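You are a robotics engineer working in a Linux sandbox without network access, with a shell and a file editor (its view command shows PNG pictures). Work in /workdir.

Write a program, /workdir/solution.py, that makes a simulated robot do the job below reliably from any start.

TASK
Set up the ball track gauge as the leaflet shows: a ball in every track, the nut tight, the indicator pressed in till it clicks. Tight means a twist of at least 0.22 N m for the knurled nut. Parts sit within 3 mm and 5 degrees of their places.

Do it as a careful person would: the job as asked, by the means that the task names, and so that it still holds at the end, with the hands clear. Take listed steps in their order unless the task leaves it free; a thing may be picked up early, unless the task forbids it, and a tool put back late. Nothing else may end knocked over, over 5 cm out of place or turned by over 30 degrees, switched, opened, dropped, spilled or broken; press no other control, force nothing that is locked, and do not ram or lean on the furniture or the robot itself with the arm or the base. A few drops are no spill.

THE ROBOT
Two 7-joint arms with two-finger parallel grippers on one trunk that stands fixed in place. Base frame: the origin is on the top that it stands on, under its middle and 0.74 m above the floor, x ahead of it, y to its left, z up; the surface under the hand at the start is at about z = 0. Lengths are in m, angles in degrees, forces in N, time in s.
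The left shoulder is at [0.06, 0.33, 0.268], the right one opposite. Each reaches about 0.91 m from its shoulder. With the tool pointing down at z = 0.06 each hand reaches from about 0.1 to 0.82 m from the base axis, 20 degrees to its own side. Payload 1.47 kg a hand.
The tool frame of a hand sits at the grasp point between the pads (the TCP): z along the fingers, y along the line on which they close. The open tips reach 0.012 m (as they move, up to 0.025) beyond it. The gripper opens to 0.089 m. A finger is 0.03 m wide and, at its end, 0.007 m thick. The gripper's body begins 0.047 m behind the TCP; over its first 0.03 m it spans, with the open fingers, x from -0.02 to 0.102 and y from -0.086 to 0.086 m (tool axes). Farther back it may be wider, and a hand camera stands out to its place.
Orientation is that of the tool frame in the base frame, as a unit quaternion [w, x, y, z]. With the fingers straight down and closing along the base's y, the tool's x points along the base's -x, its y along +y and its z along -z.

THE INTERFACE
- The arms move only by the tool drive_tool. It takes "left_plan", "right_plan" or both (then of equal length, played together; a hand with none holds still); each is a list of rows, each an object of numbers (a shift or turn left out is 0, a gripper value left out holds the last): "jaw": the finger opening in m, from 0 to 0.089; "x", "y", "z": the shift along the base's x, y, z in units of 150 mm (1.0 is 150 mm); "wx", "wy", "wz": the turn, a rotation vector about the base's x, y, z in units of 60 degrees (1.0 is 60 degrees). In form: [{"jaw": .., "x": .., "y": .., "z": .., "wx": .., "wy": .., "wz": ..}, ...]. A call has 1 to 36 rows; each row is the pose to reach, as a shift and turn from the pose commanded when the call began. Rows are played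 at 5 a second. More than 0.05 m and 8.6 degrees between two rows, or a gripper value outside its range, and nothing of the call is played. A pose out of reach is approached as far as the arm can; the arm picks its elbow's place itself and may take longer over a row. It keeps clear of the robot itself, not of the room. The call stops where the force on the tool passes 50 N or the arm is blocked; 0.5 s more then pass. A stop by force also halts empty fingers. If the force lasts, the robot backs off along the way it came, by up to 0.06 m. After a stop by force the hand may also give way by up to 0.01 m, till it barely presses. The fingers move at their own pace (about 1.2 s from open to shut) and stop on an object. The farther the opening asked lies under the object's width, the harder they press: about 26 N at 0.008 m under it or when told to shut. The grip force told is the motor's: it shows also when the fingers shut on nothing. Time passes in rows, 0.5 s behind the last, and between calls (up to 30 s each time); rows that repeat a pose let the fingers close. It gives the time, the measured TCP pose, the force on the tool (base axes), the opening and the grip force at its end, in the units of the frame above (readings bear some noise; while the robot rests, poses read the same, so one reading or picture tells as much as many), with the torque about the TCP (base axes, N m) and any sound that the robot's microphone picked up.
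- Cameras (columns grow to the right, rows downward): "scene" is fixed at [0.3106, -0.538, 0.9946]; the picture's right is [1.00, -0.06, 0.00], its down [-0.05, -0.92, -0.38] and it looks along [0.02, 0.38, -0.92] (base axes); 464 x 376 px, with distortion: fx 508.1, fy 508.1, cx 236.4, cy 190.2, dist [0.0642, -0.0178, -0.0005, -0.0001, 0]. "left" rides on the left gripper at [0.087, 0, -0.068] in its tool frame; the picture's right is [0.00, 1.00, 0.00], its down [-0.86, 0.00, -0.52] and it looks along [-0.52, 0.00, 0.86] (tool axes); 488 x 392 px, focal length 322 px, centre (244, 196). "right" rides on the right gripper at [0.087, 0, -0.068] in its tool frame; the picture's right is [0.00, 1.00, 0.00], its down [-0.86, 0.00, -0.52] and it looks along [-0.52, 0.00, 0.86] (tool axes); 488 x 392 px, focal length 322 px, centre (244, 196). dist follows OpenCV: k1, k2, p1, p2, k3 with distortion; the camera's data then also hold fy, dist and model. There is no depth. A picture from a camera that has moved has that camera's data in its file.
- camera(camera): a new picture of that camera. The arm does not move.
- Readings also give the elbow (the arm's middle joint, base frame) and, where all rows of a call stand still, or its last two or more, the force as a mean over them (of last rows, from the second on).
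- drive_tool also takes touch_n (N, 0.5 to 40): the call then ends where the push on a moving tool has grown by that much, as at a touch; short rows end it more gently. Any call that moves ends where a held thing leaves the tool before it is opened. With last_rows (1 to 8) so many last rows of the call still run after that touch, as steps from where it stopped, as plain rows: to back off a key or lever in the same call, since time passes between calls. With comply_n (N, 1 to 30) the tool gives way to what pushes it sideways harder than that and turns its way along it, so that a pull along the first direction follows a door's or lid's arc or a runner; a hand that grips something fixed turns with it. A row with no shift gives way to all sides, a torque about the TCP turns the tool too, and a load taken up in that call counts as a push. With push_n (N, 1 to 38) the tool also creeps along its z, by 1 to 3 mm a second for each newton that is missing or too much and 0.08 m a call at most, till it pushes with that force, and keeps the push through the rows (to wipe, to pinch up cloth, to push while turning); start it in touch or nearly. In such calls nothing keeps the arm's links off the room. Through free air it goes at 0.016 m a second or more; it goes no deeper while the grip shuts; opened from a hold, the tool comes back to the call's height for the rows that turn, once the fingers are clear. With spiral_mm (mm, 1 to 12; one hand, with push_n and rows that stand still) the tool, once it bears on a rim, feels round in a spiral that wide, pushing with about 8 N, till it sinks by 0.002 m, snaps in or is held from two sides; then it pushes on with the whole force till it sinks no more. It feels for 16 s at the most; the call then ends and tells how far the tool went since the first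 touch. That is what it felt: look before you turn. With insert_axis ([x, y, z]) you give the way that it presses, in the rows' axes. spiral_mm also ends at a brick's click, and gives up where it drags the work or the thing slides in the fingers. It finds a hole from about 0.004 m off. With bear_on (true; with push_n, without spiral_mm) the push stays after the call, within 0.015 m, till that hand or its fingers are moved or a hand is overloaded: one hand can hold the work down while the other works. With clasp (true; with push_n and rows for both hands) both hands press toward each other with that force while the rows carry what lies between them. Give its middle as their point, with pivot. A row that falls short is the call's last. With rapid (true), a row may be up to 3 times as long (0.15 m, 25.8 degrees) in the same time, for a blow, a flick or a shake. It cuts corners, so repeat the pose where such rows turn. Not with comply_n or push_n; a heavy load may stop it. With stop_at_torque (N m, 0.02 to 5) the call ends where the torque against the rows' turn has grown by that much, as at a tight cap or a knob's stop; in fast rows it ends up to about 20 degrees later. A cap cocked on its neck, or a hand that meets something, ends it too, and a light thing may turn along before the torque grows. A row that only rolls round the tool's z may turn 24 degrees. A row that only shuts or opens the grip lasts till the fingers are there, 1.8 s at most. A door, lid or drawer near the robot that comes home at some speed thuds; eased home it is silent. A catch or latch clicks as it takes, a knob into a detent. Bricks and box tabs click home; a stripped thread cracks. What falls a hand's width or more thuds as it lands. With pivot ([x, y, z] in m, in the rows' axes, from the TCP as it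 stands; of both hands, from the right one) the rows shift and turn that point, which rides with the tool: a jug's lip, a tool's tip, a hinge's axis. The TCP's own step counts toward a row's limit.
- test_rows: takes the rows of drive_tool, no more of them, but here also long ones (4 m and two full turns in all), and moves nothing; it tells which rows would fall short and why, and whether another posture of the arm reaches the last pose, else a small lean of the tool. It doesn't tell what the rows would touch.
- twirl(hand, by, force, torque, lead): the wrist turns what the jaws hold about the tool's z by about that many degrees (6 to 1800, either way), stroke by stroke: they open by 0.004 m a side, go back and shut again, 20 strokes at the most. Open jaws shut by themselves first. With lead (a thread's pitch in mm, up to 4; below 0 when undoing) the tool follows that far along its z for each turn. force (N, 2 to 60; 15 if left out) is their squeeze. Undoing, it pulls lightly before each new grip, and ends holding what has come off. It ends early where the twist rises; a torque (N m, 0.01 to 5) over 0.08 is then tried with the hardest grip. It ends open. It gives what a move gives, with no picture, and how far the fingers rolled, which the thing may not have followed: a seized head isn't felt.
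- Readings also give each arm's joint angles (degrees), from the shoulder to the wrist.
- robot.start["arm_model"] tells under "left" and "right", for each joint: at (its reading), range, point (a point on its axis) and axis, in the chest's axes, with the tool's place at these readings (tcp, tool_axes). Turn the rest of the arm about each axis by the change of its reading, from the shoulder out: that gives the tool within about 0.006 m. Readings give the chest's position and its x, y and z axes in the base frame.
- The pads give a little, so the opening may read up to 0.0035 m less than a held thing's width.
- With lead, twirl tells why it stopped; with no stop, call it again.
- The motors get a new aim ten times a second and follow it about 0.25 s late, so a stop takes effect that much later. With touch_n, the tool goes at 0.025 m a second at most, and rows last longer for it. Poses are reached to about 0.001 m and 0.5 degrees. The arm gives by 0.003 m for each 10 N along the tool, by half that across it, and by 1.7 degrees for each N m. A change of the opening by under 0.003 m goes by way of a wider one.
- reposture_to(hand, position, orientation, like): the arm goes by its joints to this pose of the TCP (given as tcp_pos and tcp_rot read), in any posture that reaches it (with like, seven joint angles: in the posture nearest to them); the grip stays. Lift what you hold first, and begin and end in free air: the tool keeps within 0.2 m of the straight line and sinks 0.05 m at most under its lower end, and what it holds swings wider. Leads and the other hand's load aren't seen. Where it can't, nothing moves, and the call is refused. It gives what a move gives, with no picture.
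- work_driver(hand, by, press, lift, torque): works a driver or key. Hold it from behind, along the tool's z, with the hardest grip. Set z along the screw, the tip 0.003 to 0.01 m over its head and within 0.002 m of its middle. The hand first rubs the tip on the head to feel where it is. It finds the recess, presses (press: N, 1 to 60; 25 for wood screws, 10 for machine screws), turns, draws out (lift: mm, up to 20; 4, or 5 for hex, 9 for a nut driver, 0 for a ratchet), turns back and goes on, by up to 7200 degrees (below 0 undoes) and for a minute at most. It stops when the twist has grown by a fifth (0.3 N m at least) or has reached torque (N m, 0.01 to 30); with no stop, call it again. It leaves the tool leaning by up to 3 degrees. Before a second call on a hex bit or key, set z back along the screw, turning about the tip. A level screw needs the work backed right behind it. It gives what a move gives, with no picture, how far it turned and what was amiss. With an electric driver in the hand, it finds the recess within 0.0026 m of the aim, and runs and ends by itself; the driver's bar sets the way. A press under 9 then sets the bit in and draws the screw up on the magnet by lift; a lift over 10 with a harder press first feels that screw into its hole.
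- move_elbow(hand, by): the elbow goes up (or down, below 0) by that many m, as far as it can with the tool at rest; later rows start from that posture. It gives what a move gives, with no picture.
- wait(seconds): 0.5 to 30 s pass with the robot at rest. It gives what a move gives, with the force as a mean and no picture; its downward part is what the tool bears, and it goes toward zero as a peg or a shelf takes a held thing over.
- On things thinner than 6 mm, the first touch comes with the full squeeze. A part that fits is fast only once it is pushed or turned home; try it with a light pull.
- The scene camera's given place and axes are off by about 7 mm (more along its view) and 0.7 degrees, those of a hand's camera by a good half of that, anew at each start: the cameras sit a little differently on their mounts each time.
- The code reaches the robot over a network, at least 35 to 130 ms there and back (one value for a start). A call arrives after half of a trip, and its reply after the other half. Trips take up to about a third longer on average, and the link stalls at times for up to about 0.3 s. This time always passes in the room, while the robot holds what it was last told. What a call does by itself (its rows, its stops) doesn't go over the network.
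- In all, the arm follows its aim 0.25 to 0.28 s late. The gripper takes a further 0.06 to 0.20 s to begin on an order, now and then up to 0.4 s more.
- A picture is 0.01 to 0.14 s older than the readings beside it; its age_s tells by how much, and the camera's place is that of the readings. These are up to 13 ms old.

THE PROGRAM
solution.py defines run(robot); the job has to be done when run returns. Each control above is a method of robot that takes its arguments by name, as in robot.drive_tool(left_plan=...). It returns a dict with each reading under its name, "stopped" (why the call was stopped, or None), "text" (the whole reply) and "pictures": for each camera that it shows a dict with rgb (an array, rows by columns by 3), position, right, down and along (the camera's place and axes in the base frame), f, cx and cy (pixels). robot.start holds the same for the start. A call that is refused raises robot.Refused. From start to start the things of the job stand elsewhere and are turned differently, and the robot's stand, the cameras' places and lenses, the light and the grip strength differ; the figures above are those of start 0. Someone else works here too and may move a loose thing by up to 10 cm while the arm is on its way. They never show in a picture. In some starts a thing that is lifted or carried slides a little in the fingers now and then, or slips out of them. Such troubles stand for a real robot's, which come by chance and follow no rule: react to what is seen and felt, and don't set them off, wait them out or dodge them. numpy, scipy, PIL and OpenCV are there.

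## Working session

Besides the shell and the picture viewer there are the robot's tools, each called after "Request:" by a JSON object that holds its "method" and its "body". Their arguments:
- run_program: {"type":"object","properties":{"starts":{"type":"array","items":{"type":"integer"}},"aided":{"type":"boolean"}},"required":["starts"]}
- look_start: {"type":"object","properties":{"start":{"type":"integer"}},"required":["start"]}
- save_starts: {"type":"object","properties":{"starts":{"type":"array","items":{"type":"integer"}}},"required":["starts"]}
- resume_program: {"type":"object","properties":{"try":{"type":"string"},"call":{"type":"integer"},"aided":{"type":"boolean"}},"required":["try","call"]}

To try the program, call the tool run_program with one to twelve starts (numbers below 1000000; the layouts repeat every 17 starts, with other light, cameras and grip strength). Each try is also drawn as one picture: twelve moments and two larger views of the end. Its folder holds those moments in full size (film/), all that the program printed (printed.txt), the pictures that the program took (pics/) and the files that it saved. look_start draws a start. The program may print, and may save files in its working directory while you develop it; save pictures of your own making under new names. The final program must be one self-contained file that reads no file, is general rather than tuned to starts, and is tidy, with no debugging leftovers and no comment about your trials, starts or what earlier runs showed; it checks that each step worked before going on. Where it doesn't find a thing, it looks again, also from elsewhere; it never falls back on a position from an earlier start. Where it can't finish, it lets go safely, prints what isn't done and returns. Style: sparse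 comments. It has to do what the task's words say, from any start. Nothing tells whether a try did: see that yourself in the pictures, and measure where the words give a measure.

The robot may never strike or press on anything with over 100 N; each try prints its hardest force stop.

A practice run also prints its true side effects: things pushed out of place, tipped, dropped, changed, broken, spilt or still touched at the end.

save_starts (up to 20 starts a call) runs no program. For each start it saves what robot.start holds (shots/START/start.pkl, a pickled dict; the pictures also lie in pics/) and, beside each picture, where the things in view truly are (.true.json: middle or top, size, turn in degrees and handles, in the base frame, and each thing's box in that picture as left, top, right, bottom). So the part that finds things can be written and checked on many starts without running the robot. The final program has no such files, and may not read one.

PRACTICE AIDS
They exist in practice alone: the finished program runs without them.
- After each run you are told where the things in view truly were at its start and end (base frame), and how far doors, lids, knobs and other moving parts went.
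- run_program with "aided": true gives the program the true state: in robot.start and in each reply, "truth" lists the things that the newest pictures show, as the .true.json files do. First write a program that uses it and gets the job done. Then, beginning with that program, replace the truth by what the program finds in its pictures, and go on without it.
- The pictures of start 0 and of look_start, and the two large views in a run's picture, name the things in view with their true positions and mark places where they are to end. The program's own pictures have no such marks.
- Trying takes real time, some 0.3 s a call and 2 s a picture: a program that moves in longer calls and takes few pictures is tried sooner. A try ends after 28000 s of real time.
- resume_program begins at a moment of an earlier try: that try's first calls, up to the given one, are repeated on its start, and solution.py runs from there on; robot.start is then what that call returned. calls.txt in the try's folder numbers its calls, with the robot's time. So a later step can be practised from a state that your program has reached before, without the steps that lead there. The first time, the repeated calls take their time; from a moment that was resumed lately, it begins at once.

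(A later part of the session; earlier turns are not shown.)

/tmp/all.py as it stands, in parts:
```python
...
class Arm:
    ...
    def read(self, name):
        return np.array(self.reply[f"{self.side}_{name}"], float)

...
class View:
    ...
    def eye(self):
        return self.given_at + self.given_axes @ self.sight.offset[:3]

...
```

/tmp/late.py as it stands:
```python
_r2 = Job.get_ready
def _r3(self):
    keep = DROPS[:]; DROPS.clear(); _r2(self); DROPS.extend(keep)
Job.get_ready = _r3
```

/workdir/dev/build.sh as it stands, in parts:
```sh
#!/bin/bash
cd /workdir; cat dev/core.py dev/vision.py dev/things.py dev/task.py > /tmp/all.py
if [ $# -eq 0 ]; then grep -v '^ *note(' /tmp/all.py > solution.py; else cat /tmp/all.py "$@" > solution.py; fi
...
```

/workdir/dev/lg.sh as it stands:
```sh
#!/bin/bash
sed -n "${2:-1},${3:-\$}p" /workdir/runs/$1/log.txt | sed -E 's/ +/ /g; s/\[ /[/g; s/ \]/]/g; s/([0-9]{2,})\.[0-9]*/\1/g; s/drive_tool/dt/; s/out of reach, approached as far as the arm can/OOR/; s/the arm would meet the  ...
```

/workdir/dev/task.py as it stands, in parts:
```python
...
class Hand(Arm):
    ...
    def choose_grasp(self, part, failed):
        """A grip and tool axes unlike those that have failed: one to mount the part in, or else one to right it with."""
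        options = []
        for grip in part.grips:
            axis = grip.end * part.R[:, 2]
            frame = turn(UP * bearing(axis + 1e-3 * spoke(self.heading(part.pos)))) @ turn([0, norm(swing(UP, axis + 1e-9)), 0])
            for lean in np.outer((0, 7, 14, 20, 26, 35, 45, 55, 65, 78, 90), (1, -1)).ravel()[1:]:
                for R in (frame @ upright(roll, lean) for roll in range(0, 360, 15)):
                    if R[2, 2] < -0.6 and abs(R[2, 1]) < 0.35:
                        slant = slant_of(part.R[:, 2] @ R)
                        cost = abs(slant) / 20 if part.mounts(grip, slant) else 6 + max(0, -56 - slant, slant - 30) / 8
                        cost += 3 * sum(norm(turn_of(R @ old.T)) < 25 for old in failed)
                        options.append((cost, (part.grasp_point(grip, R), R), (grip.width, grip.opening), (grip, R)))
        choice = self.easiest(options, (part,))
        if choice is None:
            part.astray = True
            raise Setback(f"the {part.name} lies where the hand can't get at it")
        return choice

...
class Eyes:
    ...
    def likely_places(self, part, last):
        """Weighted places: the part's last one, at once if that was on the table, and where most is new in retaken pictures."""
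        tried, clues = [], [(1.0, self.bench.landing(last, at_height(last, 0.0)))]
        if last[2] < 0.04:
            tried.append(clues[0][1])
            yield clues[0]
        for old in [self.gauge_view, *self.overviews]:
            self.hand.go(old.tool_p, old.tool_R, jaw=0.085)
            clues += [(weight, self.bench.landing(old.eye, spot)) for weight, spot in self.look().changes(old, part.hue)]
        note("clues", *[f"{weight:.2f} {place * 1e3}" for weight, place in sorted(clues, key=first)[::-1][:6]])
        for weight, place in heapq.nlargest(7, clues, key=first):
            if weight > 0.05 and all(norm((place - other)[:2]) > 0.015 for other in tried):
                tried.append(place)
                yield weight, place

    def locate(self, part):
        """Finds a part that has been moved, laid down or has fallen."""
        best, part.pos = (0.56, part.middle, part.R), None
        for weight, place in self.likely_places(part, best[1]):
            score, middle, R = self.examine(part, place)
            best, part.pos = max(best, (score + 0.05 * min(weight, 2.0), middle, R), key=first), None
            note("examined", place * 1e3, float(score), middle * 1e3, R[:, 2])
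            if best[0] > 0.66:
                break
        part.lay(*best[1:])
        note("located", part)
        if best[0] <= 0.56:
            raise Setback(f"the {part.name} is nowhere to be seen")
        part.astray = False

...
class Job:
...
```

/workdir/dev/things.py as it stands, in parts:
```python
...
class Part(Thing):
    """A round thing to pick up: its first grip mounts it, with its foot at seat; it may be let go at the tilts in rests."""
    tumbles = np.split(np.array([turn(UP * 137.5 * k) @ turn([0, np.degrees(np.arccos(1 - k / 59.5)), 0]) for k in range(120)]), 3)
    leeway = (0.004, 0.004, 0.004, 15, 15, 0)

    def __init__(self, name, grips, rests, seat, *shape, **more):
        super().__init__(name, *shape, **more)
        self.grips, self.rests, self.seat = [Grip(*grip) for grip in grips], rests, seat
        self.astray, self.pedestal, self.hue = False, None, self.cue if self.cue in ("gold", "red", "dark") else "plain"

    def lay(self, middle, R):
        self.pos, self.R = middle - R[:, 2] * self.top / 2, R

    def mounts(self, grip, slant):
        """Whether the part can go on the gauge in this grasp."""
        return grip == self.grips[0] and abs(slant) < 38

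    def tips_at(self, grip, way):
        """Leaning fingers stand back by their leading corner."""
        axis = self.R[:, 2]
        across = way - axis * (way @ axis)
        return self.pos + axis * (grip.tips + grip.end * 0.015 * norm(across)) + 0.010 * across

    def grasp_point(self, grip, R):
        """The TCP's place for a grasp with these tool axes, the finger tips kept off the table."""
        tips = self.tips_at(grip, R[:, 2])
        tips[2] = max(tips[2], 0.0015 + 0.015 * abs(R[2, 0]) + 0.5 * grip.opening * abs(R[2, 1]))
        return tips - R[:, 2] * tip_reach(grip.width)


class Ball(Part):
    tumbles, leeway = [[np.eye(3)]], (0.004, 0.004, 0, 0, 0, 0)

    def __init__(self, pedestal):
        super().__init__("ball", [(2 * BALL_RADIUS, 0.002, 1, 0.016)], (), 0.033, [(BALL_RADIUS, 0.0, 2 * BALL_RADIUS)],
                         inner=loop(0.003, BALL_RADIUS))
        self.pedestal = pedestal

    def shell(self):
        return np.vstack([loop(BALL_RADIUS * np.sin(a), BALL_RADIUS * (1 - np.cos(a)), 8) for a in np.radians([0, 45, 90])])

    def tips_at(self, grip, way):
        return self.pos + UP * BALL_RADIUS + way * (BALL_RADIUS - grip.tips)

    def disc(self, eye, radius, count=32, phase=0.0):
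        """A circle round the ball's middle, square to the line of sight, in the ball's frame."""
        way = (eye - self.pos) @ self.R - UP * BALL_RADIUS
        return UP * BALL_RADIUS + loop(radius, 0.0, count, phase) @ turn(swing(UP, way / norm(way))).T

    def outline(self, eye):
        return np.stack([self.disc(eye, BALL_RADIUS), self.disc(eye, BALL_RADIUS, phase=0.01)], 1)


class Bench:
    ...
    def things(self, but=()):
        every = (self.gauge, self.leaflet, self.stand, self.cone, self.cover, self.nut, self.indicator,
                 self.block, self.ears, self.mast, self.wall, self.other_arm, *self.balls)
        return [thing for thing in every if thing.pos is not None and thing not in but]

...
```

Request:
{"method": "run_program", "body": {"starts": [23,27,28,31], "aided": true}}

```text
start 23: the program ran to its end; ended at 684 s after 249 calls; force stops 0; side effects: none; picture: runs/030_start23/film.png
truly, at the start (base frame, m): gauge cone middle [0.212, -0.006, 0.023], turned 155.0 degrees; steel ball middle [0.218, -0.4, 0.025], turned -167.0 degrees; steel ball middle [0.227, -0.441, 0.025], turned -167.0 degrees; steel ball middle [0.236, -0.482, 0.025], turned -167.0 degrees; steel ball middle [0.259, -0.391, 0.025], turned -167.0 degrees; steel ball middle [0.268, -0.432, 0.025], turned -167.0 degrees; steel ball middle [0.277, -0.473, 0.025], turned -167.0 degrees; ball cover middle [0.383, 0.098, 0.011], turned 147.0 degrees; knurled nut middle [0.221, 0.113, 0.008], turned 180.0 degrees; round indicator middle [0.367, -0.317, 0.031], turned -89.0 degrees; leaflet middle [0.529, -0.18, 0.133], turned -86.0 degrees; ball stand middle [0.247, -0.437, 0.01], turned -77.0 degrees
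truly, at the end (base frame, m): gauge cone middle [0.27, -0.187, 0.041], turned -168.0 degrees; steel ball middle [0.218, -0.4, 0.025], turned -167.0 degrees; steel ball middle [0.227, -0.441, 0.025], turned -167.0 degrees; steel ball middle [0.236, -0.482, 0.025], turned -167.0 degrees; steel ball middle [0.259, -0.391, 0.025], turned -167.0 degrees; steel ball middle [0.268, -0.432, 0.025], turned -167.0 degrees; steel ball middle [0.277, -0.473, 0.025], turned -167.0 degrees; ball cover middle [0.271, -0.188, 0.058], turned -126.0 degrees; knurled nut middle [0.27, -0.187, 0.077], turned -146.0 degrees; round indicator middle [0.27, -0.187, 0.093], turned -88.0 degrees; ball stand middle [0.247, -0.437, 0.01], turned -77.0 degrees; indicator stand middle [0.367, -0.316, 0.013], turned -89.0 degrees; leaflet middle [0.529, -0.18, 0.133], turned -86.0 degrees
X cone at tilt 120 call 40
the fingers did not close on the cone; trying again
X drop cover t0.9 tilt 0
dropped; trying again
X drop nut t0.8 tilt 0
dropped; trying again
X drop indicator t0.9 tilt 0
dropped; trying again
The gauge is set up.
cpu 145 clock 683.6 calls 249 views 67

start 27: the program ran to its end; ended at 902 s after 323 calls; force stops 0; side effects: none; picture: runs/030_start27/film.png
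truly, at the start (base frame, m): steel ball middle [0.304, -0.338, 0.025], turned -139.0 degrees; steel ball middle [0.332, -0.37, 0.025], turned -139.0 degrees; steel ball middle [0.359, -0.401, 0.025], turned -139.0 degrees; steel ball middle [0.336, -0.31, 0.025], turned -139.0 degrees; steel ball middle [0.363, -0.342, 0.025], turned -139.0 degrees; steel ball middle [0.391, -0.374, 0.025], turned -139.0 degrees; ball cover middle [0.29, 0.014, 0.011], turned -106.0 degrees; knurled nut middle [0.087, -0.044, 0.008], turned -105.0 degrees; round indicator middle [0.507, -0.195, 0.031], turned -75.0 degrees; ball stand middle [0.348, -0.356, 0.01], turned -49.0 degrees; leaflet middle [0.558, 0.0, 0.133], turned -50.0 degrees; indicator stand middle [0.507, -0.195, 0.013], turned -75.0 degrees
truly, at the end (base frame, m): gauge cone middle [0.324, -0.154, 0.041], turned -73.0 degrees; steel ball middle [0.304, -0.338, 0.025], turned -139.0 degrees; steel ball middle [0.332, -0.37, 0.025], turned -139.0 degrees; steel ball middle [0.359, -0.401, 0.025], turned -139.0 degrees; steel ball middle [0.336, -0.31, 0.025], turned -139.0 degrees; steel ball middle [0.363, -0.342, 0.025], turned -139.0 degrees; steel ball middle [0.391, -0.374, 0.025], turned -139.0 degrees; ball cover middle [0.324, -0.153, 0.058], turned -107.0 degrees; knurled nut middle [0.323, -0.153, 0.077], turned 122.0 degrees; round indicator middle [0.323, -0.153, 0.093], turned -48.0 degrees; ball stand middle [0.348, -0.356, 0.01], turned -49.0 degrees
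X cone at tilt 120 call 40
the fingers did not close on the cone; trying again
X drop cover t0.9 tilt 30
dropped; trying again
the nut is not where it was; trying again
X drop nut t0.9 tilt 0
dropped; trying again
X drop indicator t0.9 tilt 50
dropped; trying again
The gauge is set up.
cpu 212 clock 901.5 calls 323 views 87

start 28: the program ran to its end; ended at 805 s after 281 calls; force stops 0; side effects: none; picture: runs/030_start28/film.png
truly, at the start (base frame, m): gauge cone middle [0.173, -0.19, 0.023], turned -121.0 degrees; steel ball middle [0.282, -0.315, 0.025], turned -149.0 degrees; steel ball middle [0.303, -0.351, 0.025], turned -149.0 degrees; steel ball middle [0.325, -0.387, 0.025], turned -149.0 degrees; steel ball middle [0.318, -0.293, 0.025], turned -149.0 degrees; steel ball middle [0.34, -0.33, 0.025], turned -149.0 degrees; steel ball middle [0.361, -0.366, 0.025], turned -149.0 degrees; ball cover middle [0.114, 0.021, 0.011], turned -138.0 degrees; knurled nut middle [0.148, -0.086, 0.008], turned -103.0 degrees; round indicator middle [0.508, -0.221, 0.031], turned -64.0 degrees; leaflet middle [0.578, -0.03, 0.133], turned -43.0 degrees; indicator stand middle [0.508, -0.221, 0.013], turned -64.0 degrees; ball stand middle [0.322, -0.34, 0.01], turned -59.0 degrees
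truly, at the end (base frame, m): gauge cone middle [0.323, -0.153, 0.041], turned -96.0 degrees; steel ball middle [0.282, -0.315, 0.025], turned -149.0 degrees; steel ball middle [0.303, -0.351, 0.025], turned -149.0 degrees; steel ball middle [0.325, -0.387, 0.025], turned -149.0 degrees; steel ball middle [0.318, -0.293, 0.025], turned -149.0 degrees; steel ball middle [0.34, -0.33, 0.025], turned -149.0 degrees; steel ball middle [0.361, -0.366, 0.025], turned -149.0 degrees; ball cover middle [0.323, -0.153, 0.058], turned -125.0 degrees; knurled nut middle [0.323, -0.153, 0.077], turned 158.0 degrees; round indicator middle [0.323, -0.153, 0.093], turned 98.0 degrees; ball stand middle [0.322, -0.34, 0.01], turned -59.0 degrees
X cone at tilt 120 call 39
the fingers did not close on the cone; trying again
the cover is not where it was; trying again
X drop cover t0.6 tilt 30
dropped; trying again
X drop nut t0.7 tilt 50
dropped; trying again
X drop indicator t0.5 tilt 50
dropped; trying again
The gauge is set up.
cpu 184 clock 805.4 calls 281 views 80

start 31: the program ran to its end; ended at 818 s after 297 calls; force stops 0; side effects: none; picture: runs/030_start31/film.png
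truly, at the start (base frame, m): gauge cone middle [0.146, -0.08, 0.023], turned 165.0 degrees; steel ball middle [0.216, -0.409, 0.025], turned -162.0 degrees; steel ball middle [0.229, -0.449, 0.025], turned -162.0 degrees; steel ball middle [0.242, -0.489, 0.025], turned -162.0 degrees; steel ball middle [0.256, -0.396, 0.025], turned -162.0 degrees; steel ball middle [0.269, -0.436, 0.025], turned -162.0 degrees; steel ball middle [0.282, -0.476, 0.025], turned -162.0 degrees; ball cover middle [0.374, 0.11, 0.011], turned -170.0 degrees; knurled nut middle [0.33, -0.031, 0.008], turned -145.0 degrees; round indicator middle [0.371, -0.335, 0.031], turned -59.0 degrees; leaflet middle [0.528, -0.153, 0.133], turned -90.0 degrees; ball stand middle [0.249, -0.442, 0.01], turned -72.0 degrees
truly, at the end (base frame, m): gauge cone middle [0.27, -0.187, 0.041], turned -109.0 degrees; steel ball middle [0.216, -0.409, 0.025], turned -162.0 degrees; steel ball middle [0.229, -0.449, 0.025], turned -162.0 degrees; steel ball middle [0.242, -0.489, 0.025], turned -162.0 degrees; steel ball middle [0.256, -0.396, 0.025], turned -162.0 degrees; steel ball middle [0.269, -0.436, 0.025], turned -162.0 degrees; steel ball middle [0.282, -0.476, 0.025], turned -162.0 degrees; ball cover middle [0.269, -0.188, 0.058], turned -146.0 degrees; knurled nut middle [0.27, -0.187, 0.077], turned -17.0 degrees; round indicator middle [0.27, -0.187, 0.093], turned 49.0 degrees; ball stand middle [0.249, -0.442, 0.01], turned -72.0 degrees; indicator stand middle [0.371, -0.335, 0.013], turned -59.0 degrees
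X cone at tilt 119 call 38
the cone slipped out of the fingers; trying again
the cover is not where it was; trying again
X drop cover t1.0 tilt 0
dropped; trying again
X drop nut t0.8 tilt 30
dropped; trying again
X drop indicator t0.8 tilt 0
dropped; trying again
the hand did not get down to the indicator; trying again
The gauge is set up.
cpu 185 clock 818.2 calls 297 views 85
```

```bash
cd /workdir; for r in 030_start23 030_start27 030_start28 030_start31; do echo == $r; n=$(grep -n "X ====" runs/$r/log.txt | cut -d: -f1); dev/lg.sh $r $n | grep "closed\|grasp\|PRINT\|examined\|bed\|OOR\|dt touch_n=4" | sed 's/the force on the tool changed.*tool got//' | cut -c1-130; done
```

```text
== 030_start23
 107 c41 v10 grasp cone 1 [-21 0.46 0.03 131 22 19] [-27 1.1 -9.1 132 40 52 -114]
 137 c46 v11 closed cone 40 22
 139 c47 v11 PRINT the fingers did not close on the cone; trying again
 149 c53 v14 examined [491 -510 14] 0.81 [491 -510 19] [0.32 -0.81 -0.48]
 149 c54 v14 grasp cone -1 [-21 0.45 0.03 132 2.92 2.69] [-20 3.4 -19 129 41 53 -114]
 180 c61 v16 closed cone 55 56
 181 c64 v16 bed [70 0.24 0.02 25 -31 67] -114
 235 c87 v24 examined [158 -123 14] 0.78 [144 -116 23] [-0. 0.01 1.]
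 256 c90 v24 grasp cone 1 [68 0.23 0. 173 -0.37 0.46] [62 -2.2 -7. 124 -0.8 57 0.5]
 264 c96 v26 closed cone 22 22
 285 c107 v27 grasp cover 1 [53 0.54 0. 180 0. 0.] [44 -45 -10 167 -9.8 53 7.4]
 295 c113 v29 closed cover 34 34
 303 c118 v29 PRINT dropped; trying again
 330 c134 v37 examined [295 -35 13] 0.73 [293 -23 10] [0.01 0. 1.]
 330 c135 v37 grasp cover 1 [52 0.39 -0. 184 0.22 0.26] [40 -9. 16 139 3.3 49 -67]
 352 c141 v39 closed cover 33 34
 371 c151 v40 grasp nut 1 [70 0.47 0. 180 -0. 0.] [27 -46 7.3 166 6.2 54 -4.6]
 382 c157 v42 closed nut 32 33
 390 c162 v42 PRINT dropped; trying again
 417 c178 v50 examined [221 63 14] 0.84 [215 76 7.69] [-0.01 -0.01 1.]
 433 c181 v50 grasp nut 1 [69 0.44 -0. 174 -0.62 -0.52] [36 -2.2 18 123 0.9 58 -1.]
 443 c188 v52 closed nut 33 33
 597 c204 v53 grasp indicator 1 [2.69 0.31 0.01 180 0. 0.] [29 -47 5. 164 4.4 58 -3.7]
 606 c210 v55 closed indicator 40 40
 612 c215 v55 PRINT dropped; trying again
 642 c231 v63 examined [281 -201 91] 0.85 [278 -197 100] [-0. -0.01 1.]
 642 c232 v63 grasp indicator 1 [31 0.26 0.08 181 0.72 -0.39] [42 -41 -3.8 151 -2.6 69 -60]
 667 c238 v65 closed indicator 40 40
 679 c247 v66 PRINT The gauge is set up.
== 030_start27
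 105 c41 v10 grasp cone 1 [-21 0.46 0.03 132 22 20] [15 6.2 -31 123 4.1 50 -68]
 137 c48 v11 closed cone 40 22
 138 c49 v11 PRINT the fingers did not close on the cone; trying again
 148 c55 v14 examined [494 -513 14] 0.80 [494 -512 18] [0.32 -0.82 -0.48]
 148 c56 v14 grasp cone -1 [-21 0.46 0.03 132 2.77 2.53] [17 10 -37 120 7.7 51 -71]
 177 c62 v16 closed cone 54 56
 178 c64 v16 bed [-20 0.4 0.02 60 -65 37] -115
 235 c88 v24 examined [416 -471 14] 0.81 [422 -477 22] [-0.01 0. 1.]
 255 c91 v24 grasp cone 1 [-22 0.39 0. 177 -0.11 -0.35] [-1.3 -2. -3.6 124 -0.4 57 0.5]
 263 c97 v26 closed cone 21 22
 285 c107 v27 grasp cover 1 [56 0.41 0. 180 -0. 0.] [21 -28 12 156 8.2 47 -6.2]
 295 c113 v29 closed cover 34 34
 305 c118 v29 PRINT dropped; trying again
 335 c134 v37 examined [288 -46 14] 0.70 [276 -40 9.93] [0. -0. 1.]
 355 c137 v37 grasp cover 1 [53 0.36 -0. 218 0.16 0.02] [-40 -2.2 20 123 0.8 58 -0.7]
 368 c144 v39 closed cover 33 34
 389 c154 v40 grasp nut 1 [84 0.29 0. 105 0. 0.] [-5. -36 38 155 28 52 -22]
 397 c158 v42 PRINT the nut is not where it was; trying again
 405 c163 v44 dt OOR: row 9 (row 9: SELF; short by 0.002 m and 4.0 degrees) right [58 -25 144] F [-0.4, -1.3, 0.1] w 0.0849
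 405 c164 v45 examined [86 -43 7.8] 0.31 [66 -15 14] [-0.79 0.18 0.58]
 446 c180 v53 examined [88 -119 14] 0.88 [82 -121 7.84] [-0.01 -0. 1.]
 446 c181 v53 grasp nut 1 [83 0.21 0. 166 1.03 6.8] [58 -55 32 166 29 67 -85]
 471 c189 v55 closed nut 32 33
 478 c194 v55 PRINT dropped; trying again
 506 c210 v63 examined [112 -41 14] 0.92 [98 -42 7.78] [-0. -0. 1.]
 506 c211 v63 grasp nut 1 [82 0.29 -0. 119 -0.08 -0.29] [47 -33 38 154 24 55 -83]
 531 c217 v65 closed nut 33 33
 683 c234 v66 grasp indicator 1 [16 0.47 0.01 180 -0. 0.] [19 -31 13 154 9.5 51 -7.3]
 692 c240 v68 closed indicator 40 40
 702 c245 v68 PRINT dropped; trying again
 735 c261 v76 examined [452 -206 14] 0.65 [459 -218 15] [-0.01 0.01 -1.]
 759 c264 v76 grasp indicator -1 [15 0.41 0.03 175 3.12 26] [-28 -2.1 8.3 124 0.4 57 -0.2]
 773 c270 v77 closed indicator 39 40
 774 c272 v77 bed [0. 0.46 0.03 180 -0. -53] -153
 800 c284 v80 examined [534 -329 14] 0.86 [527 -328 19] [1. -0.03 0.06]
 800 c285 v80 grasp indicator 1 [0.3 0.45 0.02 178 1.04 31] [-17 9. 22 119 -4.3 52 -62]
 826 c290 v81 closed indicator 40 40
 828 c292 v81 bed [0. 0.46 0.04 180 -0. -12] -55
 850 c304 v84 examined [511 -330 12] 0.84 [511 -328 13] [0.69 0.04 0.73]
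 850 c305 v84 grasp indicator 1 [0.04 0.44 0. 183 -1.8 29] [-12 4.7 16 125 -1.9 50 -64]
 880 c311 v85 closed indicator 40 40
 896 c321 v86 PRINT The gauge is set up.
== 030_start28
 107 c40 v10 grasp cone 1 [-10 0.47 0.03 121 25 15] [17 6.2 -22 123 2.8 51 -67]
 137 c45 v11 closed cone 40 22
 138 c46 v11 PRINT the fingers did not close on the cone; trying again
 147 c52 v14 examined [524 -433 14] 0.79 [524 -432 19] [0.32 -0.81 -0.48]
 147 c53 v14 grasp cone -1 [-10 0.47 0.03 122 3.35 2.11] [22 10 -31 119 6.3 52 -70]
 177 c60 v16 closed cone 54 56
 178 c62 v16 bed [-20 0.4 0.02 60 -64 37] -114
 233 c86 v24 examined [419 -468 14] 0.86 [425 -475 22] [0. -0. 1.]
 253 c89 v24 grasp cone 1 [-21 0.39 0. 181 0.07 0.07] [0.2 -1.8 -5.3 123 -0.5 58 0.4]
 261 c95 v26 closed cone 22 22
 284 c106 v27 grasp cover 1 [81 0.36 0. 165 0. 0.] [19 -28 14 157 9.8 46 -7.5]
 291 c110 v29 PRINT the cover is not where it was; trying again
 300 c116 v32 examined [114 22 10] -0.40 [95 15 21] [0.55 0.63 -0.55]
 343 c132 v40 examined [220 4.95 14] 0.72 [213 14 10] [0. -0. 1.]
 363 c135 v40 grasp cover 1 [66 0.38 -0. 175 0.23 0.11] [-31 -1.9 10 124 0.6 58 -0.7]
 375 c141 v42 closed cover 33 34
 382 c146 v42 PRINT dropped; trying again
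 411 c162 v50 examined [279 -64 14] 0.81 [279 -68 19] [-0.23 0.23 0.95]
 433 c165 v50 grasp cover 1 [49 0.34 0.01 189 -18 1.69] [-39 -1.9 19 123 0.9 58 -0.8]
 445 c172 v52 closed cover 34 34
 464 c182 v53 grasp nut 1 [70 0.26 0. 180 -0. 0.] [6.3 -32 27 155 19 50 -14]
 474 c188 v55 closed nut 33 33
 485 c193 v55 PRINT dropped; trying again
 516 c209 v63 examined [208 -190 14] 0.92 [197 -193 7.56] [-0. 0.01 1.]
 516 c210 v63 grasp nut 1 [44 0.19 -0. 178 -0.32 7.33] [29 -55 24 168 21 65 -78]
 540 c216 v65 closed nut 33 33
 694 c232 v66 grasp indicator 1 [13 0.46 0.01 180 -0. 0.] [20 -30 12 154 8.4 51 -6.9]
 704 c238 v68 closed indicator 40 40
 713 c243 v68 PRINT dropped; trying again
 746 c259 v76 examined [669 -289 14] 0.74 [679 -278 19] [-0.71 -0.7 0.05]
 771 c262 v76 grasp indicator 1 [5.69 0.63 0.02 218 32 -40] [-27 -2. 7. 124 0.4 57 -0.1]
 783 c268 v78 closed indicator 40 40
 801 c279 v79 PRINT The gauge is set up.
== 030_start31
 127 c41 v10 grasp cone 1 [69 0.34 0.03 204 -11 26] [45 -2. 9.3 124 0.5 57 -0.2]
 138 c47 v11 closed cone 21 22
 139 c49 v11 bed [70 0.46 0.07 180 0. -49] -89
 150 c53 v11 PRINT the cone slipped out of the fingers; trying again
 179 c69 v19 examined [246 105 14] 0.83 [243 117 23] [-0. 0.01 1.]
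 179 c70 v19 grasp cone 1 [67 0.48 0. 176 -0.21 0.42] [43 9.3 28 119 -5.7 51 -61]
 205 c77 v21 closed cone 21 22
 226 c87 v22 grasp cover 1 [54 0.54 0. 180 -0. 0.] [34 -45 0.5 167 0.4 53 -0.2]
 230 c89 v23 PRINT the cover is not where it was; trying again
 240 c95 v26 examined [372 110 10] 0.04 [358 142 19] [0.72 0.36 -0.6]
 283 c111 v34 examined [354 167 14] 0.77 [351 163 10] [0. -0. 1.]
 302 c114 v34 grasp cover 1 [59 0.57 -0. 173 0.36 -0.04] [33 -2. 21 123 0.4 58 0.1]
 311 c120 v36 closed cover 33 34
 319 c125 v36 PRINT dropped; trying again
 346 c141 v44 examined [220 61 14] 0.71 [226 51 9.97] [-0.01 0. -1.]
 365 c144 v44 grasp cover -1 [66 0.42 0.02 174 3.62 35] [35 -2.1 18 123 0.9 58 -0.9]
 375 c149 v45 closed cover 59 62
 376 c151 v45 bed [70 0.29 0.03 335 33 70] -145
 428 c174 v53 examined [170 -58 14] 0.73 [159 -54 10] [-0.01 -0. 1.]
 449 c177 v53 grasp cover 1 [70 0.29 -0. 180 -0.53 -0.31] [49 -1.5 5.6 123 0.1 58 0.]
 458 c183 v55 closed cover 33 34
 477 c193 v56 grasp nut 1 [48 0.4 0. 180 0. 0.] [36 -45 -2.4 166 -2.2 54 1.5]
 487 c199 v58 closed nut 33 33
 495 c204 v58 PRINT dropped; trying again
 525 c220 v66 examined [389 -65 14] 0.90 [390 -55 7.71] [-0. 0.01 1.]
 525 c221 v66 grasp nut 1 [39 0.43 -0. 198 -0.65 0.33] [34 -0.9 8.9 131 -0.1 49 -65]
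 548 c227 v68 closed nut 33 33
 696 c244 v69 grasp indicator 1 [-0.6 0.31 0.01 180 0. 0.] [29 -47 5. 164 4.6 58 -4.1]
 706 c250 v71 closed indicator 40 40
 713 c255 v71 PRINT dropped; trying again
 744 c271 v79 examined [284 -307 14] 0.89 [279 -319 13] [0.07 0.67 0.74]
 744 c272 v79 grasp indicator 1 [-0.24 0.22 0. 113 -42 4.59] [24 -44 -11 166 -9. 58 -54]
 772 c275 v80 dt touch_n=4 STOP 10 ():  right [284 -303 52] F [0.3, -0.2, -0.2] 
 773 c277 v81 PRINT the hand did not get down to the indicator; trying again
 782 c280 v81 grasp indicator 1 [-0.28 0.22 0. 96 -16 8.41] [32 -2.1 22 124 0.7 57 -0.7]
 796 c286 v83 closed indicator 40 40
 813 c295 v84 PRINT The gauge is set up.
```

```bash
cd /workdir; python3 - <<'E'
s=open('dev/task.py').read()
def rep(a,b):
    global s
    assert s.count(a)==1,a
    s=s.replace(a,b)
rep('''                        cost = abs(slant) / 20 if part.mounts(grip, slant) else 6 + max(0, -56 - slant, slant - 30) / 8
                        cost += 3 * sum(''','''                        righting = 9 + max(0, -56 - slant, slant - 30) / 8 - 60 * grip.width
                        cost = abs(slant) / 20 if part.mounts(grip, slant) else righting
                        cost += 3 * sum(''')
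rep("if last[2] < 0.04:","if last[2] < 0.055:")
rep("best, part.pos = (0.56, part.middle, part.R), None","best, part.pos = (part.proof, part.middle, part.R), None")
rep("if best[0] > 0.66:","if best[0] > part.proof + 0.1:")
rep("if best[0] <= 0.56:","if best[0] <= part.proof:")
open('dev/task.py','w').write(s)
s=open('dev/things.py').read()
rep("    leeway = (0.004, 0.004, 0.004, 15, 15, 0)","    leeway, proof = (0.004, 0.004, 0.004, 15, 15, 0), 0.56")
rep("tumbles, leeway = [[np.eye(3)]], (0.004, 0.004, 0, 0, 0, 0)","tumbles, leeway, proof = [[np.eye(3)]], (0.004, 0.004, 0, 0, 0, 0), 0.46")
open('dev/things.py','w').write(s)
E
cat > /tmp/cfg.py <<'E'
TOPPLE={'cone':119}
BALLS=True
DROP_LIST=['ball','ball','ball']
DROP_T=(0.1,1.0)
E
cat >> /tmp/cfg.py <<'E'
Job.screw_on = Job.press_in = lambda *a: None
E
dev/build.sh dev/debug.py /tmp/cfg.py dev/x3.py dev/x4.py /tmp/late.py
```

```text
1396 solution.py
```

Request:
{"method": "run_program", "body": {"starts": [24,29,32], "aided": true}}

```text
start 24: the program ran to its end; ended at 622 s after 305 calls; force stops 0; side effects: none; picture: runs/031_start24/film.png
truly, at the start (base frame, m): gauge cone middle [0.148, -0.192, 0.023], turned -135.0 degrees; steel ball middle [0.268, -0.291, 0.025], turned -110.0 degrees; steel ball middle [0.307, -0.305, 0.025], turned -110.0 degrees; steel ball middle [0.347, -0.319, 0.025], turned -110.0 degrees; steel ball middle [0.282, -0.252, 0.025], turned -110.0 degrees; steel ball middle [0.322, -0.266, 0.025], turned -110.0 degrees; steel ball middle [0.361, -0.28, 0.025], turned -110.0 degrees; ball cover middle [0.159, 0.075, 0.011], turned -172.0 degrees; knurled nut middle [0.195, -0.082, 0.008], turned -154.0 degrees; round indicator middle [0.493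, -0.152, 0.031], turned -65.0 degrees; leaflet middle [0.579, 0.009, 0.133], turned -47.0 degrees; indicator stand middle [0.493, -0.152, 0.013], turned -65.0 degrees; ball stand middle [0.314, -0.285, 0.01], turned -20.0 degrees
truly, at the end (base frame, m): gauge cone middle [0.324, -0.154, 0.041], turned 35.0 degrees; steel ball middle [0.34, -0.176, 0.04], turned -164.0 degrees; steel ball middle [0.295, -0.157, 0.04], turned -115.0 degrees; steel ball middle [0.334, -0.127, 0.04], turned -70.0 degrees; steel ball middle [0.319, -0.181, 0.04], turned -69.0 degrees; steel ball middle [0.301, -0.136, 0.04], turned -154.0 degrees; steel ball middle [0.349, -0.143, 0.04], turned -121.0 degrees; ball cover middle [0.324, -0.154, 0.058], turned 144.0 degrees; knurled nut middle [0.195, -0.082, 0.008], turned -154.0 degrees; round indicator middle [0.493, -0.152, 0.031], turned -65.0 degrees; ball stand middle [0.314, -0.285, 0.01], turned -20.0 degrees
X cone at tilt 119 call 68
the cone slipped out of the fingers; trying again
X drop ball t0.5 tilt 0
dropped
the ball is not in a track; trying again
X drop ball t0.4 tilt 0
dropped
the ball is not in a track; trying again
the hand did not get down to the ball; trying again
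X drop ball t0.7 tilt 0
dropped
The gauge is set up.
cpu 142 clock 622.4 calls 305 views 81

start 29: the program ran to its end; ended at 607 s after 308 calls; force stops 0; side effects: none; picture: runs/031_start29/film.png
truly, at the start (base frame, m): gauge cone middle [0.16, -0.115, 0.023], turned -112.0 degrees; steel ball middle [0.263, -0.368, 0.025], turned -97.0 degrees; steel ball middle [0.305, -0.373, 0.025], turned -97.0 degrees; steel ball middle [0.347, -0.378, 0.025], turned -97.0 degrees; steel ball middle [0.269, -0.326, 0.025], turned -97.0 degrees; steel ball middle [0.31, -0.331, 0.025], turned -97.0 degrees; steel ball middle [0.352, -0.337, 0.025], turned -97.0 degrees; ball cover middle [0.185, 0.102, 0.011], turned -163.0 degrees; knurled nut middle [0.234, -0.051, 0.008], turned -124.0 degrees; round indicator middle [0.509, -0.306, 0.031], turned -64.0 degrees; leaflet middle [0.56, 0.013, 0.133], turned -50.0 degrees; ball stand middle [0.308, -0.352, 0.01], turned -7.0 degrees; indicator stand middle [0.509, -0.306, 0.013], turned -64.0 degrees
truly, at the end (base frame, m): gauge cone middle [0.323, -0.153, 0.041], turned 47.0 degrees; steel ball middle [0.263, -0.368, 0.025], turned -97.0 degrees; steel ball middle [0.305, -0.373, 0.025], turned -97.0 degrees; steel ball middle [0.347, -0.378, 0.025], turned -97.0 degrees; steel ball middle [0.269, -0.326, 0.025], turned -97.0 degrees; steel ball middle [0.31, -0.331, 0.025], turned -97.0 degrees; ball cover middle [0.185, 0.102, 0.011], turned -163.0 degrees; knurled nut middle [0.234, -0.051, 0.008], turned -124.0 degrees; round indicator middle [0.509, -0.306, 0.031], turned -64.0 degrees; ball stand middle [0.308, -0.352, 0.01], turned -7.0 degrees; indicator stand middle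 [0.509, -0.306, 0.013], turned -64.0 degrees
X cone at tilt 119 call 65
X drop ball t1.0 tilt 0
dropped
the ball is not in a track; trying again
the ball lies where the hand can't get at it
the ball is not in a track; trying again
the ball lies where the hand can't get at it
the ball is not in a track; trying again
the ball lies where the hand can't get at it
the ball is not in a track; trying again
the ball lies where the hand can't get at it
the ball is not in a track; trying again
the ball lies where the hand can't get at it
the ball is not in a track; trying again
the ball lies where the hand can't get at it
the ball is not in a track; trying again
the ball lies where the hand can't get at it
the ball is not in a track; trying again
the ball lies where the hand can't get at it
the ball is not in a track; trying again
the ball lies where the hand can't get at it
the ball is not in a track; trying again
the ball lies where the hand can't get at it
the ball is not in a track; trying again
the ball lies where the hand can't get at it
the ball is not in a track; trying again
Stopped because it kept going wrong. Not done: the balls, the cover, the nut, the indicator.
cpu 163 clock 607.1 calls 308 views 109

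start 32: the program ran to its end; ended at 637 s after 340 calls; force stops 0; side effects: none; picture: runs/031_start32/film.png
truly, at the start (base frame, m): gauge cone middle [0.135, -0.13, 0.023], turned 166.0 degrees; steel ball middle [0.215, -0.329, 0.025], turned 179.0 degrees; steel ball middle [0.214, -0.371, 0.025], turned 179.0 degrees; steel ball middle [0.213, -0.413, 0.025], turned 179.0 degrees; steel ball middle [0.257, -0.33, 0.025], turned 179.0 degrees; steel ball middle [0.256, -0.372, 0.025], turned 179.0 degrees; steel ball middle [0.255, -0.414, 0.025], turned 179.0 degrees; ball cover middle [0.321, 0.093, 0.011], turned -155.0 degrees; knurled nut middle [0.228, 0.02, 0.008], turned 173.0 degrees; round indicator middle [0.37, -0.321, 0.031], turned -110.0 degrees; leaflet middle [0.551, -0.103, 0.133], turned -96.0 degrees; ball stand middle [0.235, -0.372, 0.01], turned -91.0 degrees
truly, at the end (base frame, m): gauge cone middle [0.27, -0.187, 0.041], turned -72.0 degrees; steel ball middle [0.215, -0.329, 0.025], turned 179.0 degrees; steel ball middle [0.214, -0.371, 0.025], turned 179.0 degrees; steel ball middle [0.213, -0.413, 0.025], turned 179.0 degrees; steel ball middle [0.257, -0.33, 0.025], turned 179.0 degrees; steel ball middle [0.256, -0.372, 0.025], turned 179.0 degrees; steel ball middle [0.317, -0.212, 0.025], turned -14.0 degrees; ball cover middle [0.321, 0.093, 0.011], turned -155.0 degrees; knurled nut middle [0.228, 0.02, 0.008], turned 173.0 degrees; round indicator middle [0.37, -0.321, 0.031], turned -110.0 degrees; ball stand middle [0.235, -0.372, 0.01], turned -91.0 degrees; indicator stand middle [0.37, -0.321, 0.013], turned -110.0 degrees
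X cone at tilt 120 call 39
X drop ball t0.5 tilt 0
dropped
the ball is not in a track; trying again
X drop ball t0.4 tilt 0
dropped
the ball is not in a track; trying again
the ball lies where the hand can't get at it
the ball is not in a track; trying again
the ball is not where it was
the ball is not in a track; trying again
X drop ball t0.7 tilt 0
dropped
the ball is not in a track; trying again
the ball lies where the hand can't get at it
the ball is not in a track; trying again
the ball lies where the hand can't get at it
the ball is not in a track; trying again
the ball lies where the hand can't get at it
the ball is not in a track; trying again
the ball lies where the hand can't get at it
the ball is not in a track; trying again
the ball lies where the hand can't get at it
the ball is not in a track; trying again
the ball lies where the hand can't get at it
the ball is not in a track; trying again
the ball lies where the hand can't get at it
the ball is not in a track; trying again
Stopped because it kept going wrong. Not done: the balls, the cover, the nut, the indicator.
cpu 139 clock 637.3 calls 340 views 118
```

```bash
cd /workdir; for r in 031_start24 031_start29 031_start32; do echo == $r; n=$(grep -n "X ====" runs/$r/log.txt | cut -d: -f1); dev/lg.sh $r $n | grep "closed\|grasp\|PRINT\|examined\|bed\|OOR\|dt touch_n=4\|located\|test_rows" | grep -v "not in a track" | sed 's/the force on the tool changed.*tool got//' | cut -c1-130 | head -34; done
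```

```text
== 031_start24
 167 c69 v17 grasp cone 1 [-20 0.4 0.03 205 -12 26] [-14 -2. 0.2 132 -0.2 49 -65]
 193 c74 v18 closed cone 54 56
 194 c76 v18 bed [0. 0.46 0.03 180 -0. -50] -90
 218 c88 v21 examined [534 -329 14] 0.85 [525 -329 22] [0. -0. 1.]
 218 c88 v21 located cone [525 -329 1.3] err[-1.5 0.4 -0.]
 218 c89 v21 grasp cone 1 [0.05 0.47 0. 172 0. 0.03] [-8.3 8.6 13 119 -2.6 51 -63]
 245 c96 v23 closed cone 20 22
 248 c99 v23 PRINT the cone slipped out of the fingers; trying again
 279 c115 v31 examined [540 -329 14] 0.85 [543 -328 22] [-0. 0. 1.]
 279 c115 v31 located cone [543 -328 1.2] err[-1.7 -0.1 -0.1]
 299 c118 v31 grasp cone 1 [0.22 0.48 0. 178 -0.09 0.] [-21 -1.7 1.5 123 0. 57 -0.2]
 308 c124 v33 closed cone 20 22
 331 c136 v35 grasp ball 1 [9.38 0.3 0.02 180 0. 0.] [18 -35 15 164 18 39 -25]
 341 c142 v37 closed ball 13 14
 347 c146 v37 PRINT dropped
 378 c164 v46 examined [354 -207 24] 0.58 [353 -206 24] [0. 0. 1.]
 378 c164 v46 located ball [353 -206 17] err[-1.3 0.7 -1.]
 378 c165 v46 grasp ball 1 [22 0.32 0.02 120 0. 0.] [4.4 -23 23 149 11 53 -73]
 395 c171 v48 closed ball 14 14
 401 c175 v48 PRINT dropped
 433 c193 v57 examined [349 -182 50] 0.66 [349 -181 51] [0. 0. 1.]
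 433 c193 v57 located ball [349 -181 44] err[-1. 0.3 0.]
 433 c194 v57 grasp ball 1 [27 0.32 0.04 150 0. 0.] [-0.5 -26 31 145 16 58 -77]
 443 c197 v58 dt touch_n=4 STOP 10 ():  right [348 -184 72] F [-0.2, -0.9, 1.2] 
 444 c199 v59 PRINT the hand did not get down to the ball; trying again
 450 c202 v59 grasp ball 1 [26 0.32 0.04 120 0. 0.] [-28 -2.1 8.2 124 0.4 57 -0.6]
 460 c208 v61 closed ball 13 14
 467 c212 v61 PRINT dropped
 470 c215 v62 grasp ball 1 [2.18 0.29 0.02 180 -0. 0.] [19 -35 14 164 17 39 -25]
 481 c221 v64 closed ball 14 14
 494 c229 v65 grasp ball 1 [13 0.27 0.02 180 -0. 0.] [17 -35 16 164 19 39 -26]
 504 c235 v67 closed ball 14 14
 517 c243 v68 grasp ball 1 [5.77 0.25 0.02 180 -0. 0.] [16 -36 17 164 20 39 -27]
 527 c249 v70 closed ball 14 14
== 031_start29
 176 c66 v19 grasp cone 1 [-20 0.45 0.03 132 21 19] [-5.8 5.6 -9.7 123 1.2 51 -66]
 206 c71 v20 closed cone 54 56
 208 c73 v20 bed [-20 0.46 0.03 180 -0. -50] -90
 233 c85 v23 examined [506 -493 14] 0.73 [498 -491 23] [-0.01 0. 1.]
 233 c85 v23 located cone [498 -491 1.4] err[0.8 -0.3 0.1]
 233 c86 v23 grasp cone 1 [-20 0.47 0. 177 0.09 -0.39] [-18 8.6 2.3 119 -0.6 51 -65]
 261 c93 v25 closed cone 22 22
 287 c105 v27 grasp ball 1 [-1.5 0.29 0.02 180 0. 0.] [21 -35 11 164 15 38 -24]
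 298 c111 v29 closed ball 13 14
 306 c115 v29 PRINT dropped
 339 c133 v38 examined [349 -146 51] 0.36 [323 -154 72] [0. 0. 1.]
 348 c135 v38 dt OOR: row 4 (row 4: SELF; short by 0.005 m and 3.0 degrees) right [133 -420 156] F [0.7, -0.3, 0.2] w 0.0854
 349 c137 v39 dt OOR: row 1 (row 1: SELF; short by 0.005 m and 6.0 degrees) right [133 -420 156] F [0.6, -0.3, 0.1] w 0.0854
 350 c139 v40 dt OOR: row 1 (row 1: SELF; short by 0.005 m and 6.0 degrees) right [133 -420 156] F [-0.1, -0.3, -0.9] w 0.0854
 350 c140 v41 examined [108 -367 14] 0.41 [82 -379 7.] [0. 0. 1.]
 352 c141 v41 dt OOR: row 1 (row 1: SELF; short by 0.009 m and 4.0 degrees) right [133 -420 156] F [0.0, -0.6, 0.7] w 0.0854
 354 c143 v42 dt OOR: row 1 (row 1: SELF; short by 0.008 m and 5.0 degrees) right [133 -420 156] F [0.2, -0.6, 0.2] w 0.0854
 355 c145 v43 dt OOR: row 1 (row 1: SELF; short by 0.007 m and 5.0 degrees) right [133 -420 156] F [0.6, -0.1, -0.5] w 0.0854
 355 c146 v44 examined [86 -276 14] 0.24 [104 -294 7.] [0. 0. 1.]
 357 c147 v44 dt OOR: row 1 (row 1: SELF; short by 0.007 m and 3.0 degrees) right [135 -418 157] F [-0.4, -0.5, -1.0] w 0.0854
 358 c149 v45 dt OOR: row 1 (row 1: SELF; short by 0.01 m and 4.0 degrees) right [136 -418 157] F [-0.4, -0.3, -0.7] w 0.0854
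 359 c151 v46 dt OOR: row 1 (row 1: SELF; short by 0.017 m and 2.0 degrees) right [136 -418 157] F [0.4, -0.1, -0.2] w 0.0854
 359 c152 v47 examined [-15 -337 14] -0.50 [-31 -327 7.] [0. 0. 1.]
 369 c158 v50 examined [354 -333 25] 0.44 [352 -337 16] [0. 0. 1.]
 374 c159 v50 dt OOR: row 13 (row 13: SELF; short by 0.008 m and 4.0 degrees) right [179 -315 153] F [0.1, -0.5, 0.2] w 0.0854
 375 c161 v51 dt OOR: row 1 (row 1: SELF; short by 0.004 m and 4.0 degrees) right [178 -315 153] F [-0.5, -0.3, -0.4] w 0.0854
 376 c163 v52 dt OOR: row 1 (row 1: SELF; short by 0.005 m and 6.0 degrees) right [178 -315 154] F [0.5, -0.1, -0.3] w 0.0854
 376 c164 v53 examined [113 -297 14] 0.51 [90 -284 7.] [0. 0. 1.]
 376 c164 v53 located ball [91 -284 0.] err[-178 41 -18]
 376 c165 v53 test_rows would fall short: row 2, 3, 4, 5, 6, 7, 8, 9, 10, 11, 12, 13, 14, 15, 16, 17, 18, 19, 20, 21, 22 (row 2: t
 376 c166 v53 test_rows would fall short: row 2, 3, 4, 5, 6, 7, 8, 9, 10, 11, 12, 13, 14, 15, 16, 17, 18, 19, 20 (row 2: the arm w
 376 c167 v53 test_rows would fall short: row 2, 3, 4, 5, 6, 7, 8, 9, 10, 11, 12, 13, 14, 15, 16, 17, 18, 19, 20, 21, 22, 23, 24 (
 376 c168 v53 test_rows would fall short: row 1, 2, 3, 4, 5, 6, 7, 8, 9, 10, 11, 12, 13, 14, 15, 16, 17, 18, 19, 20, 21 (row 1: th
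 376 c169 v53 test_rows would fall short: row 4, 5, 6, 7, 8, 9, 10, 11, 12, 13, 14, 15, 16, 17, 18, 19, 20, 21, 22, 23, 24, 25, 26
== 031_start32
 109 c40 v10 grasp cone 1 [-19 0.41 0.03 111 27 10] [-6.3 -5.1 -8. 135 -1. 49 -64]
 141 c46 v11 closed cone 55 56
 142 c48 v11 bed [-20 0.4 0.03 180 -0. -50] -90
 167 c60 v14 examined [451 -470 14] 0.70 [451 -469 23] [-0. 0.01 1.]
 167 c60 v14 located cone [451 -469 1.4] err[1.2 -0.3 0.1]
 167 c61 v14 grasp cone 1 [-19 0.42 0. 180 -0.63 -0.18] [4.3 -1.9 -19 132 -0.9 48 -64]
 191 c67 v16 closed cone 21 22
 217 c80 v18 grasp ball 1 [-23 0.21 0.02 180 -0. 0.] [27 -52 15 173 6.1 49 34]
 229 c87 v20 closed ball 14 14
 235 c91 v20 PRINT dropped
 269 c109 v29 examined [394 -267 14] 0.47 [399 -277 5.] [0. 0. 1.]
 269 c109 v29 located ball [400 -277 -2.] err[3. -3.6 -2.]
 269 c110 v29 grasp ball 1 [8.74 0.34 -0. 240 -0. 0.] [14 -16 2.2 147 0.6 48 -64]
 284 c120 v32 closed ball 14 14
 291 c124 v32 PRINT dropped
 324 c142 v41 examined [355 -236 14] 0.44 [357 -245 5.] [0. 0. 1.]
 329 c143 v41 dt OOR: row 14 (row 14: SELF; short by 0.011 m and 2.0 degrees) right [43 -18 152] F [0.5, 0.2, -0.8] w 0.0849
 330 c145 v42 dt OOR: row 1 (row 1: SELF; short by 0.005 m and 6.0 degrees) right [44 -18 153] F [0.2, -0.2, -0.5] w 0.0849
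 331 c147 v43 dt OOR: row 1 (row 1: SELF; short by 0.005 m and 7.0 degrees) right [44 -18 153] F [-0.3, -0.2, 0.9] w 0.0849
 331 c148 v44 examined [-0.79 -39 14] -0.50 [-32 -69 7.] [0. 0. 1.]
 338 c149 v44 dt OOR: row 23 (row 23: SELF; short by 0.007 m and 2.0 degrees) right [175 -363 150] F [0.1, 0.9, -0.6] w 0.0849
 339 c151 v45 dt OOR: row 3 (row 3: SELF; short by 0.003 m and 6.0 degrees) right [170 -359 151] F [-0.3, -0.5, 0.0] w 0.0849
 340 c153 v46 dt OOR: row 1 (row 1: SELF; short by 0.003 m and 6.0 degrees) right [170 -359 151] F [-0.1, 0.7, -0.5] w 0.0849
 340 c154 v47 examined [120 -343 14] 0.49 [115 -333 7.] [0. 0. 1.]
 343 c155 v47 dt OOR: row 1 (row 1: SELF; short by 0.01 m and 4.0 degrees) right [170 -359 151] F [-0.1, 0.6, -0.6] w 0.0849
 344 c157 v48 dt OOR: row 1 (row 1: SELF; short by 0.006 m and 4.0 degrees) right [170 -358 151] F [-0.7, -0.8, -1.1] w 0.0849
 345 c159 v49 dt OOR: row 1 (row 1: SELF; short by 0.005 m and 6.0 degrees) right [170 -358 151] F [0.2, 0.5, 0.0] w 0.0849
 345 c160 v50 examined [92 -278 14] 0.61 [81 -276 7.] [0. 0. 1.]
 345 c160 v50 located ball [81 -276 0.] err[-133 52 -18]
 345 c161 v50 test_rows would fall short: row 1, 2, 3, 12, 13, 14, 15, 16, 17, 18, 19, 20, 21, 22, 23, 24, 25, 26, 27, 28, 29, 30 
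 345 c162 v50 test_rows would fall short: row 1, 2, 3, 4, 17, 18, 19, 20, 21, 22, 23, 24, 25, 26, 27, 28, 29, 30, 31, 32, 33 (row 
 345 c163 v50 test_rows would fall short: row 1, 7, 8, 9, 10, 11, 12, 13, 14, 15, 16, 17, 18, 19, 20, 21, 22, 23, 24, 25, 26, 27, 
 345 c164 v50 test_rows would fall short: row 1, 2, 3, 4, 5, 6, 7, 8, 9, 10, 11, 12, 13, 14, 15, 16, 17, 18, 19, 20, 21, 22, 23, 2
 345 c165 v50 test_rows would fall short: row 1, 2, 3, 4, 5, 6, 7, 8, 9, 10, 11, 12, 13, 14, 15, 16, 17, 18, 19, 20, 21, 22, 23, 2
```

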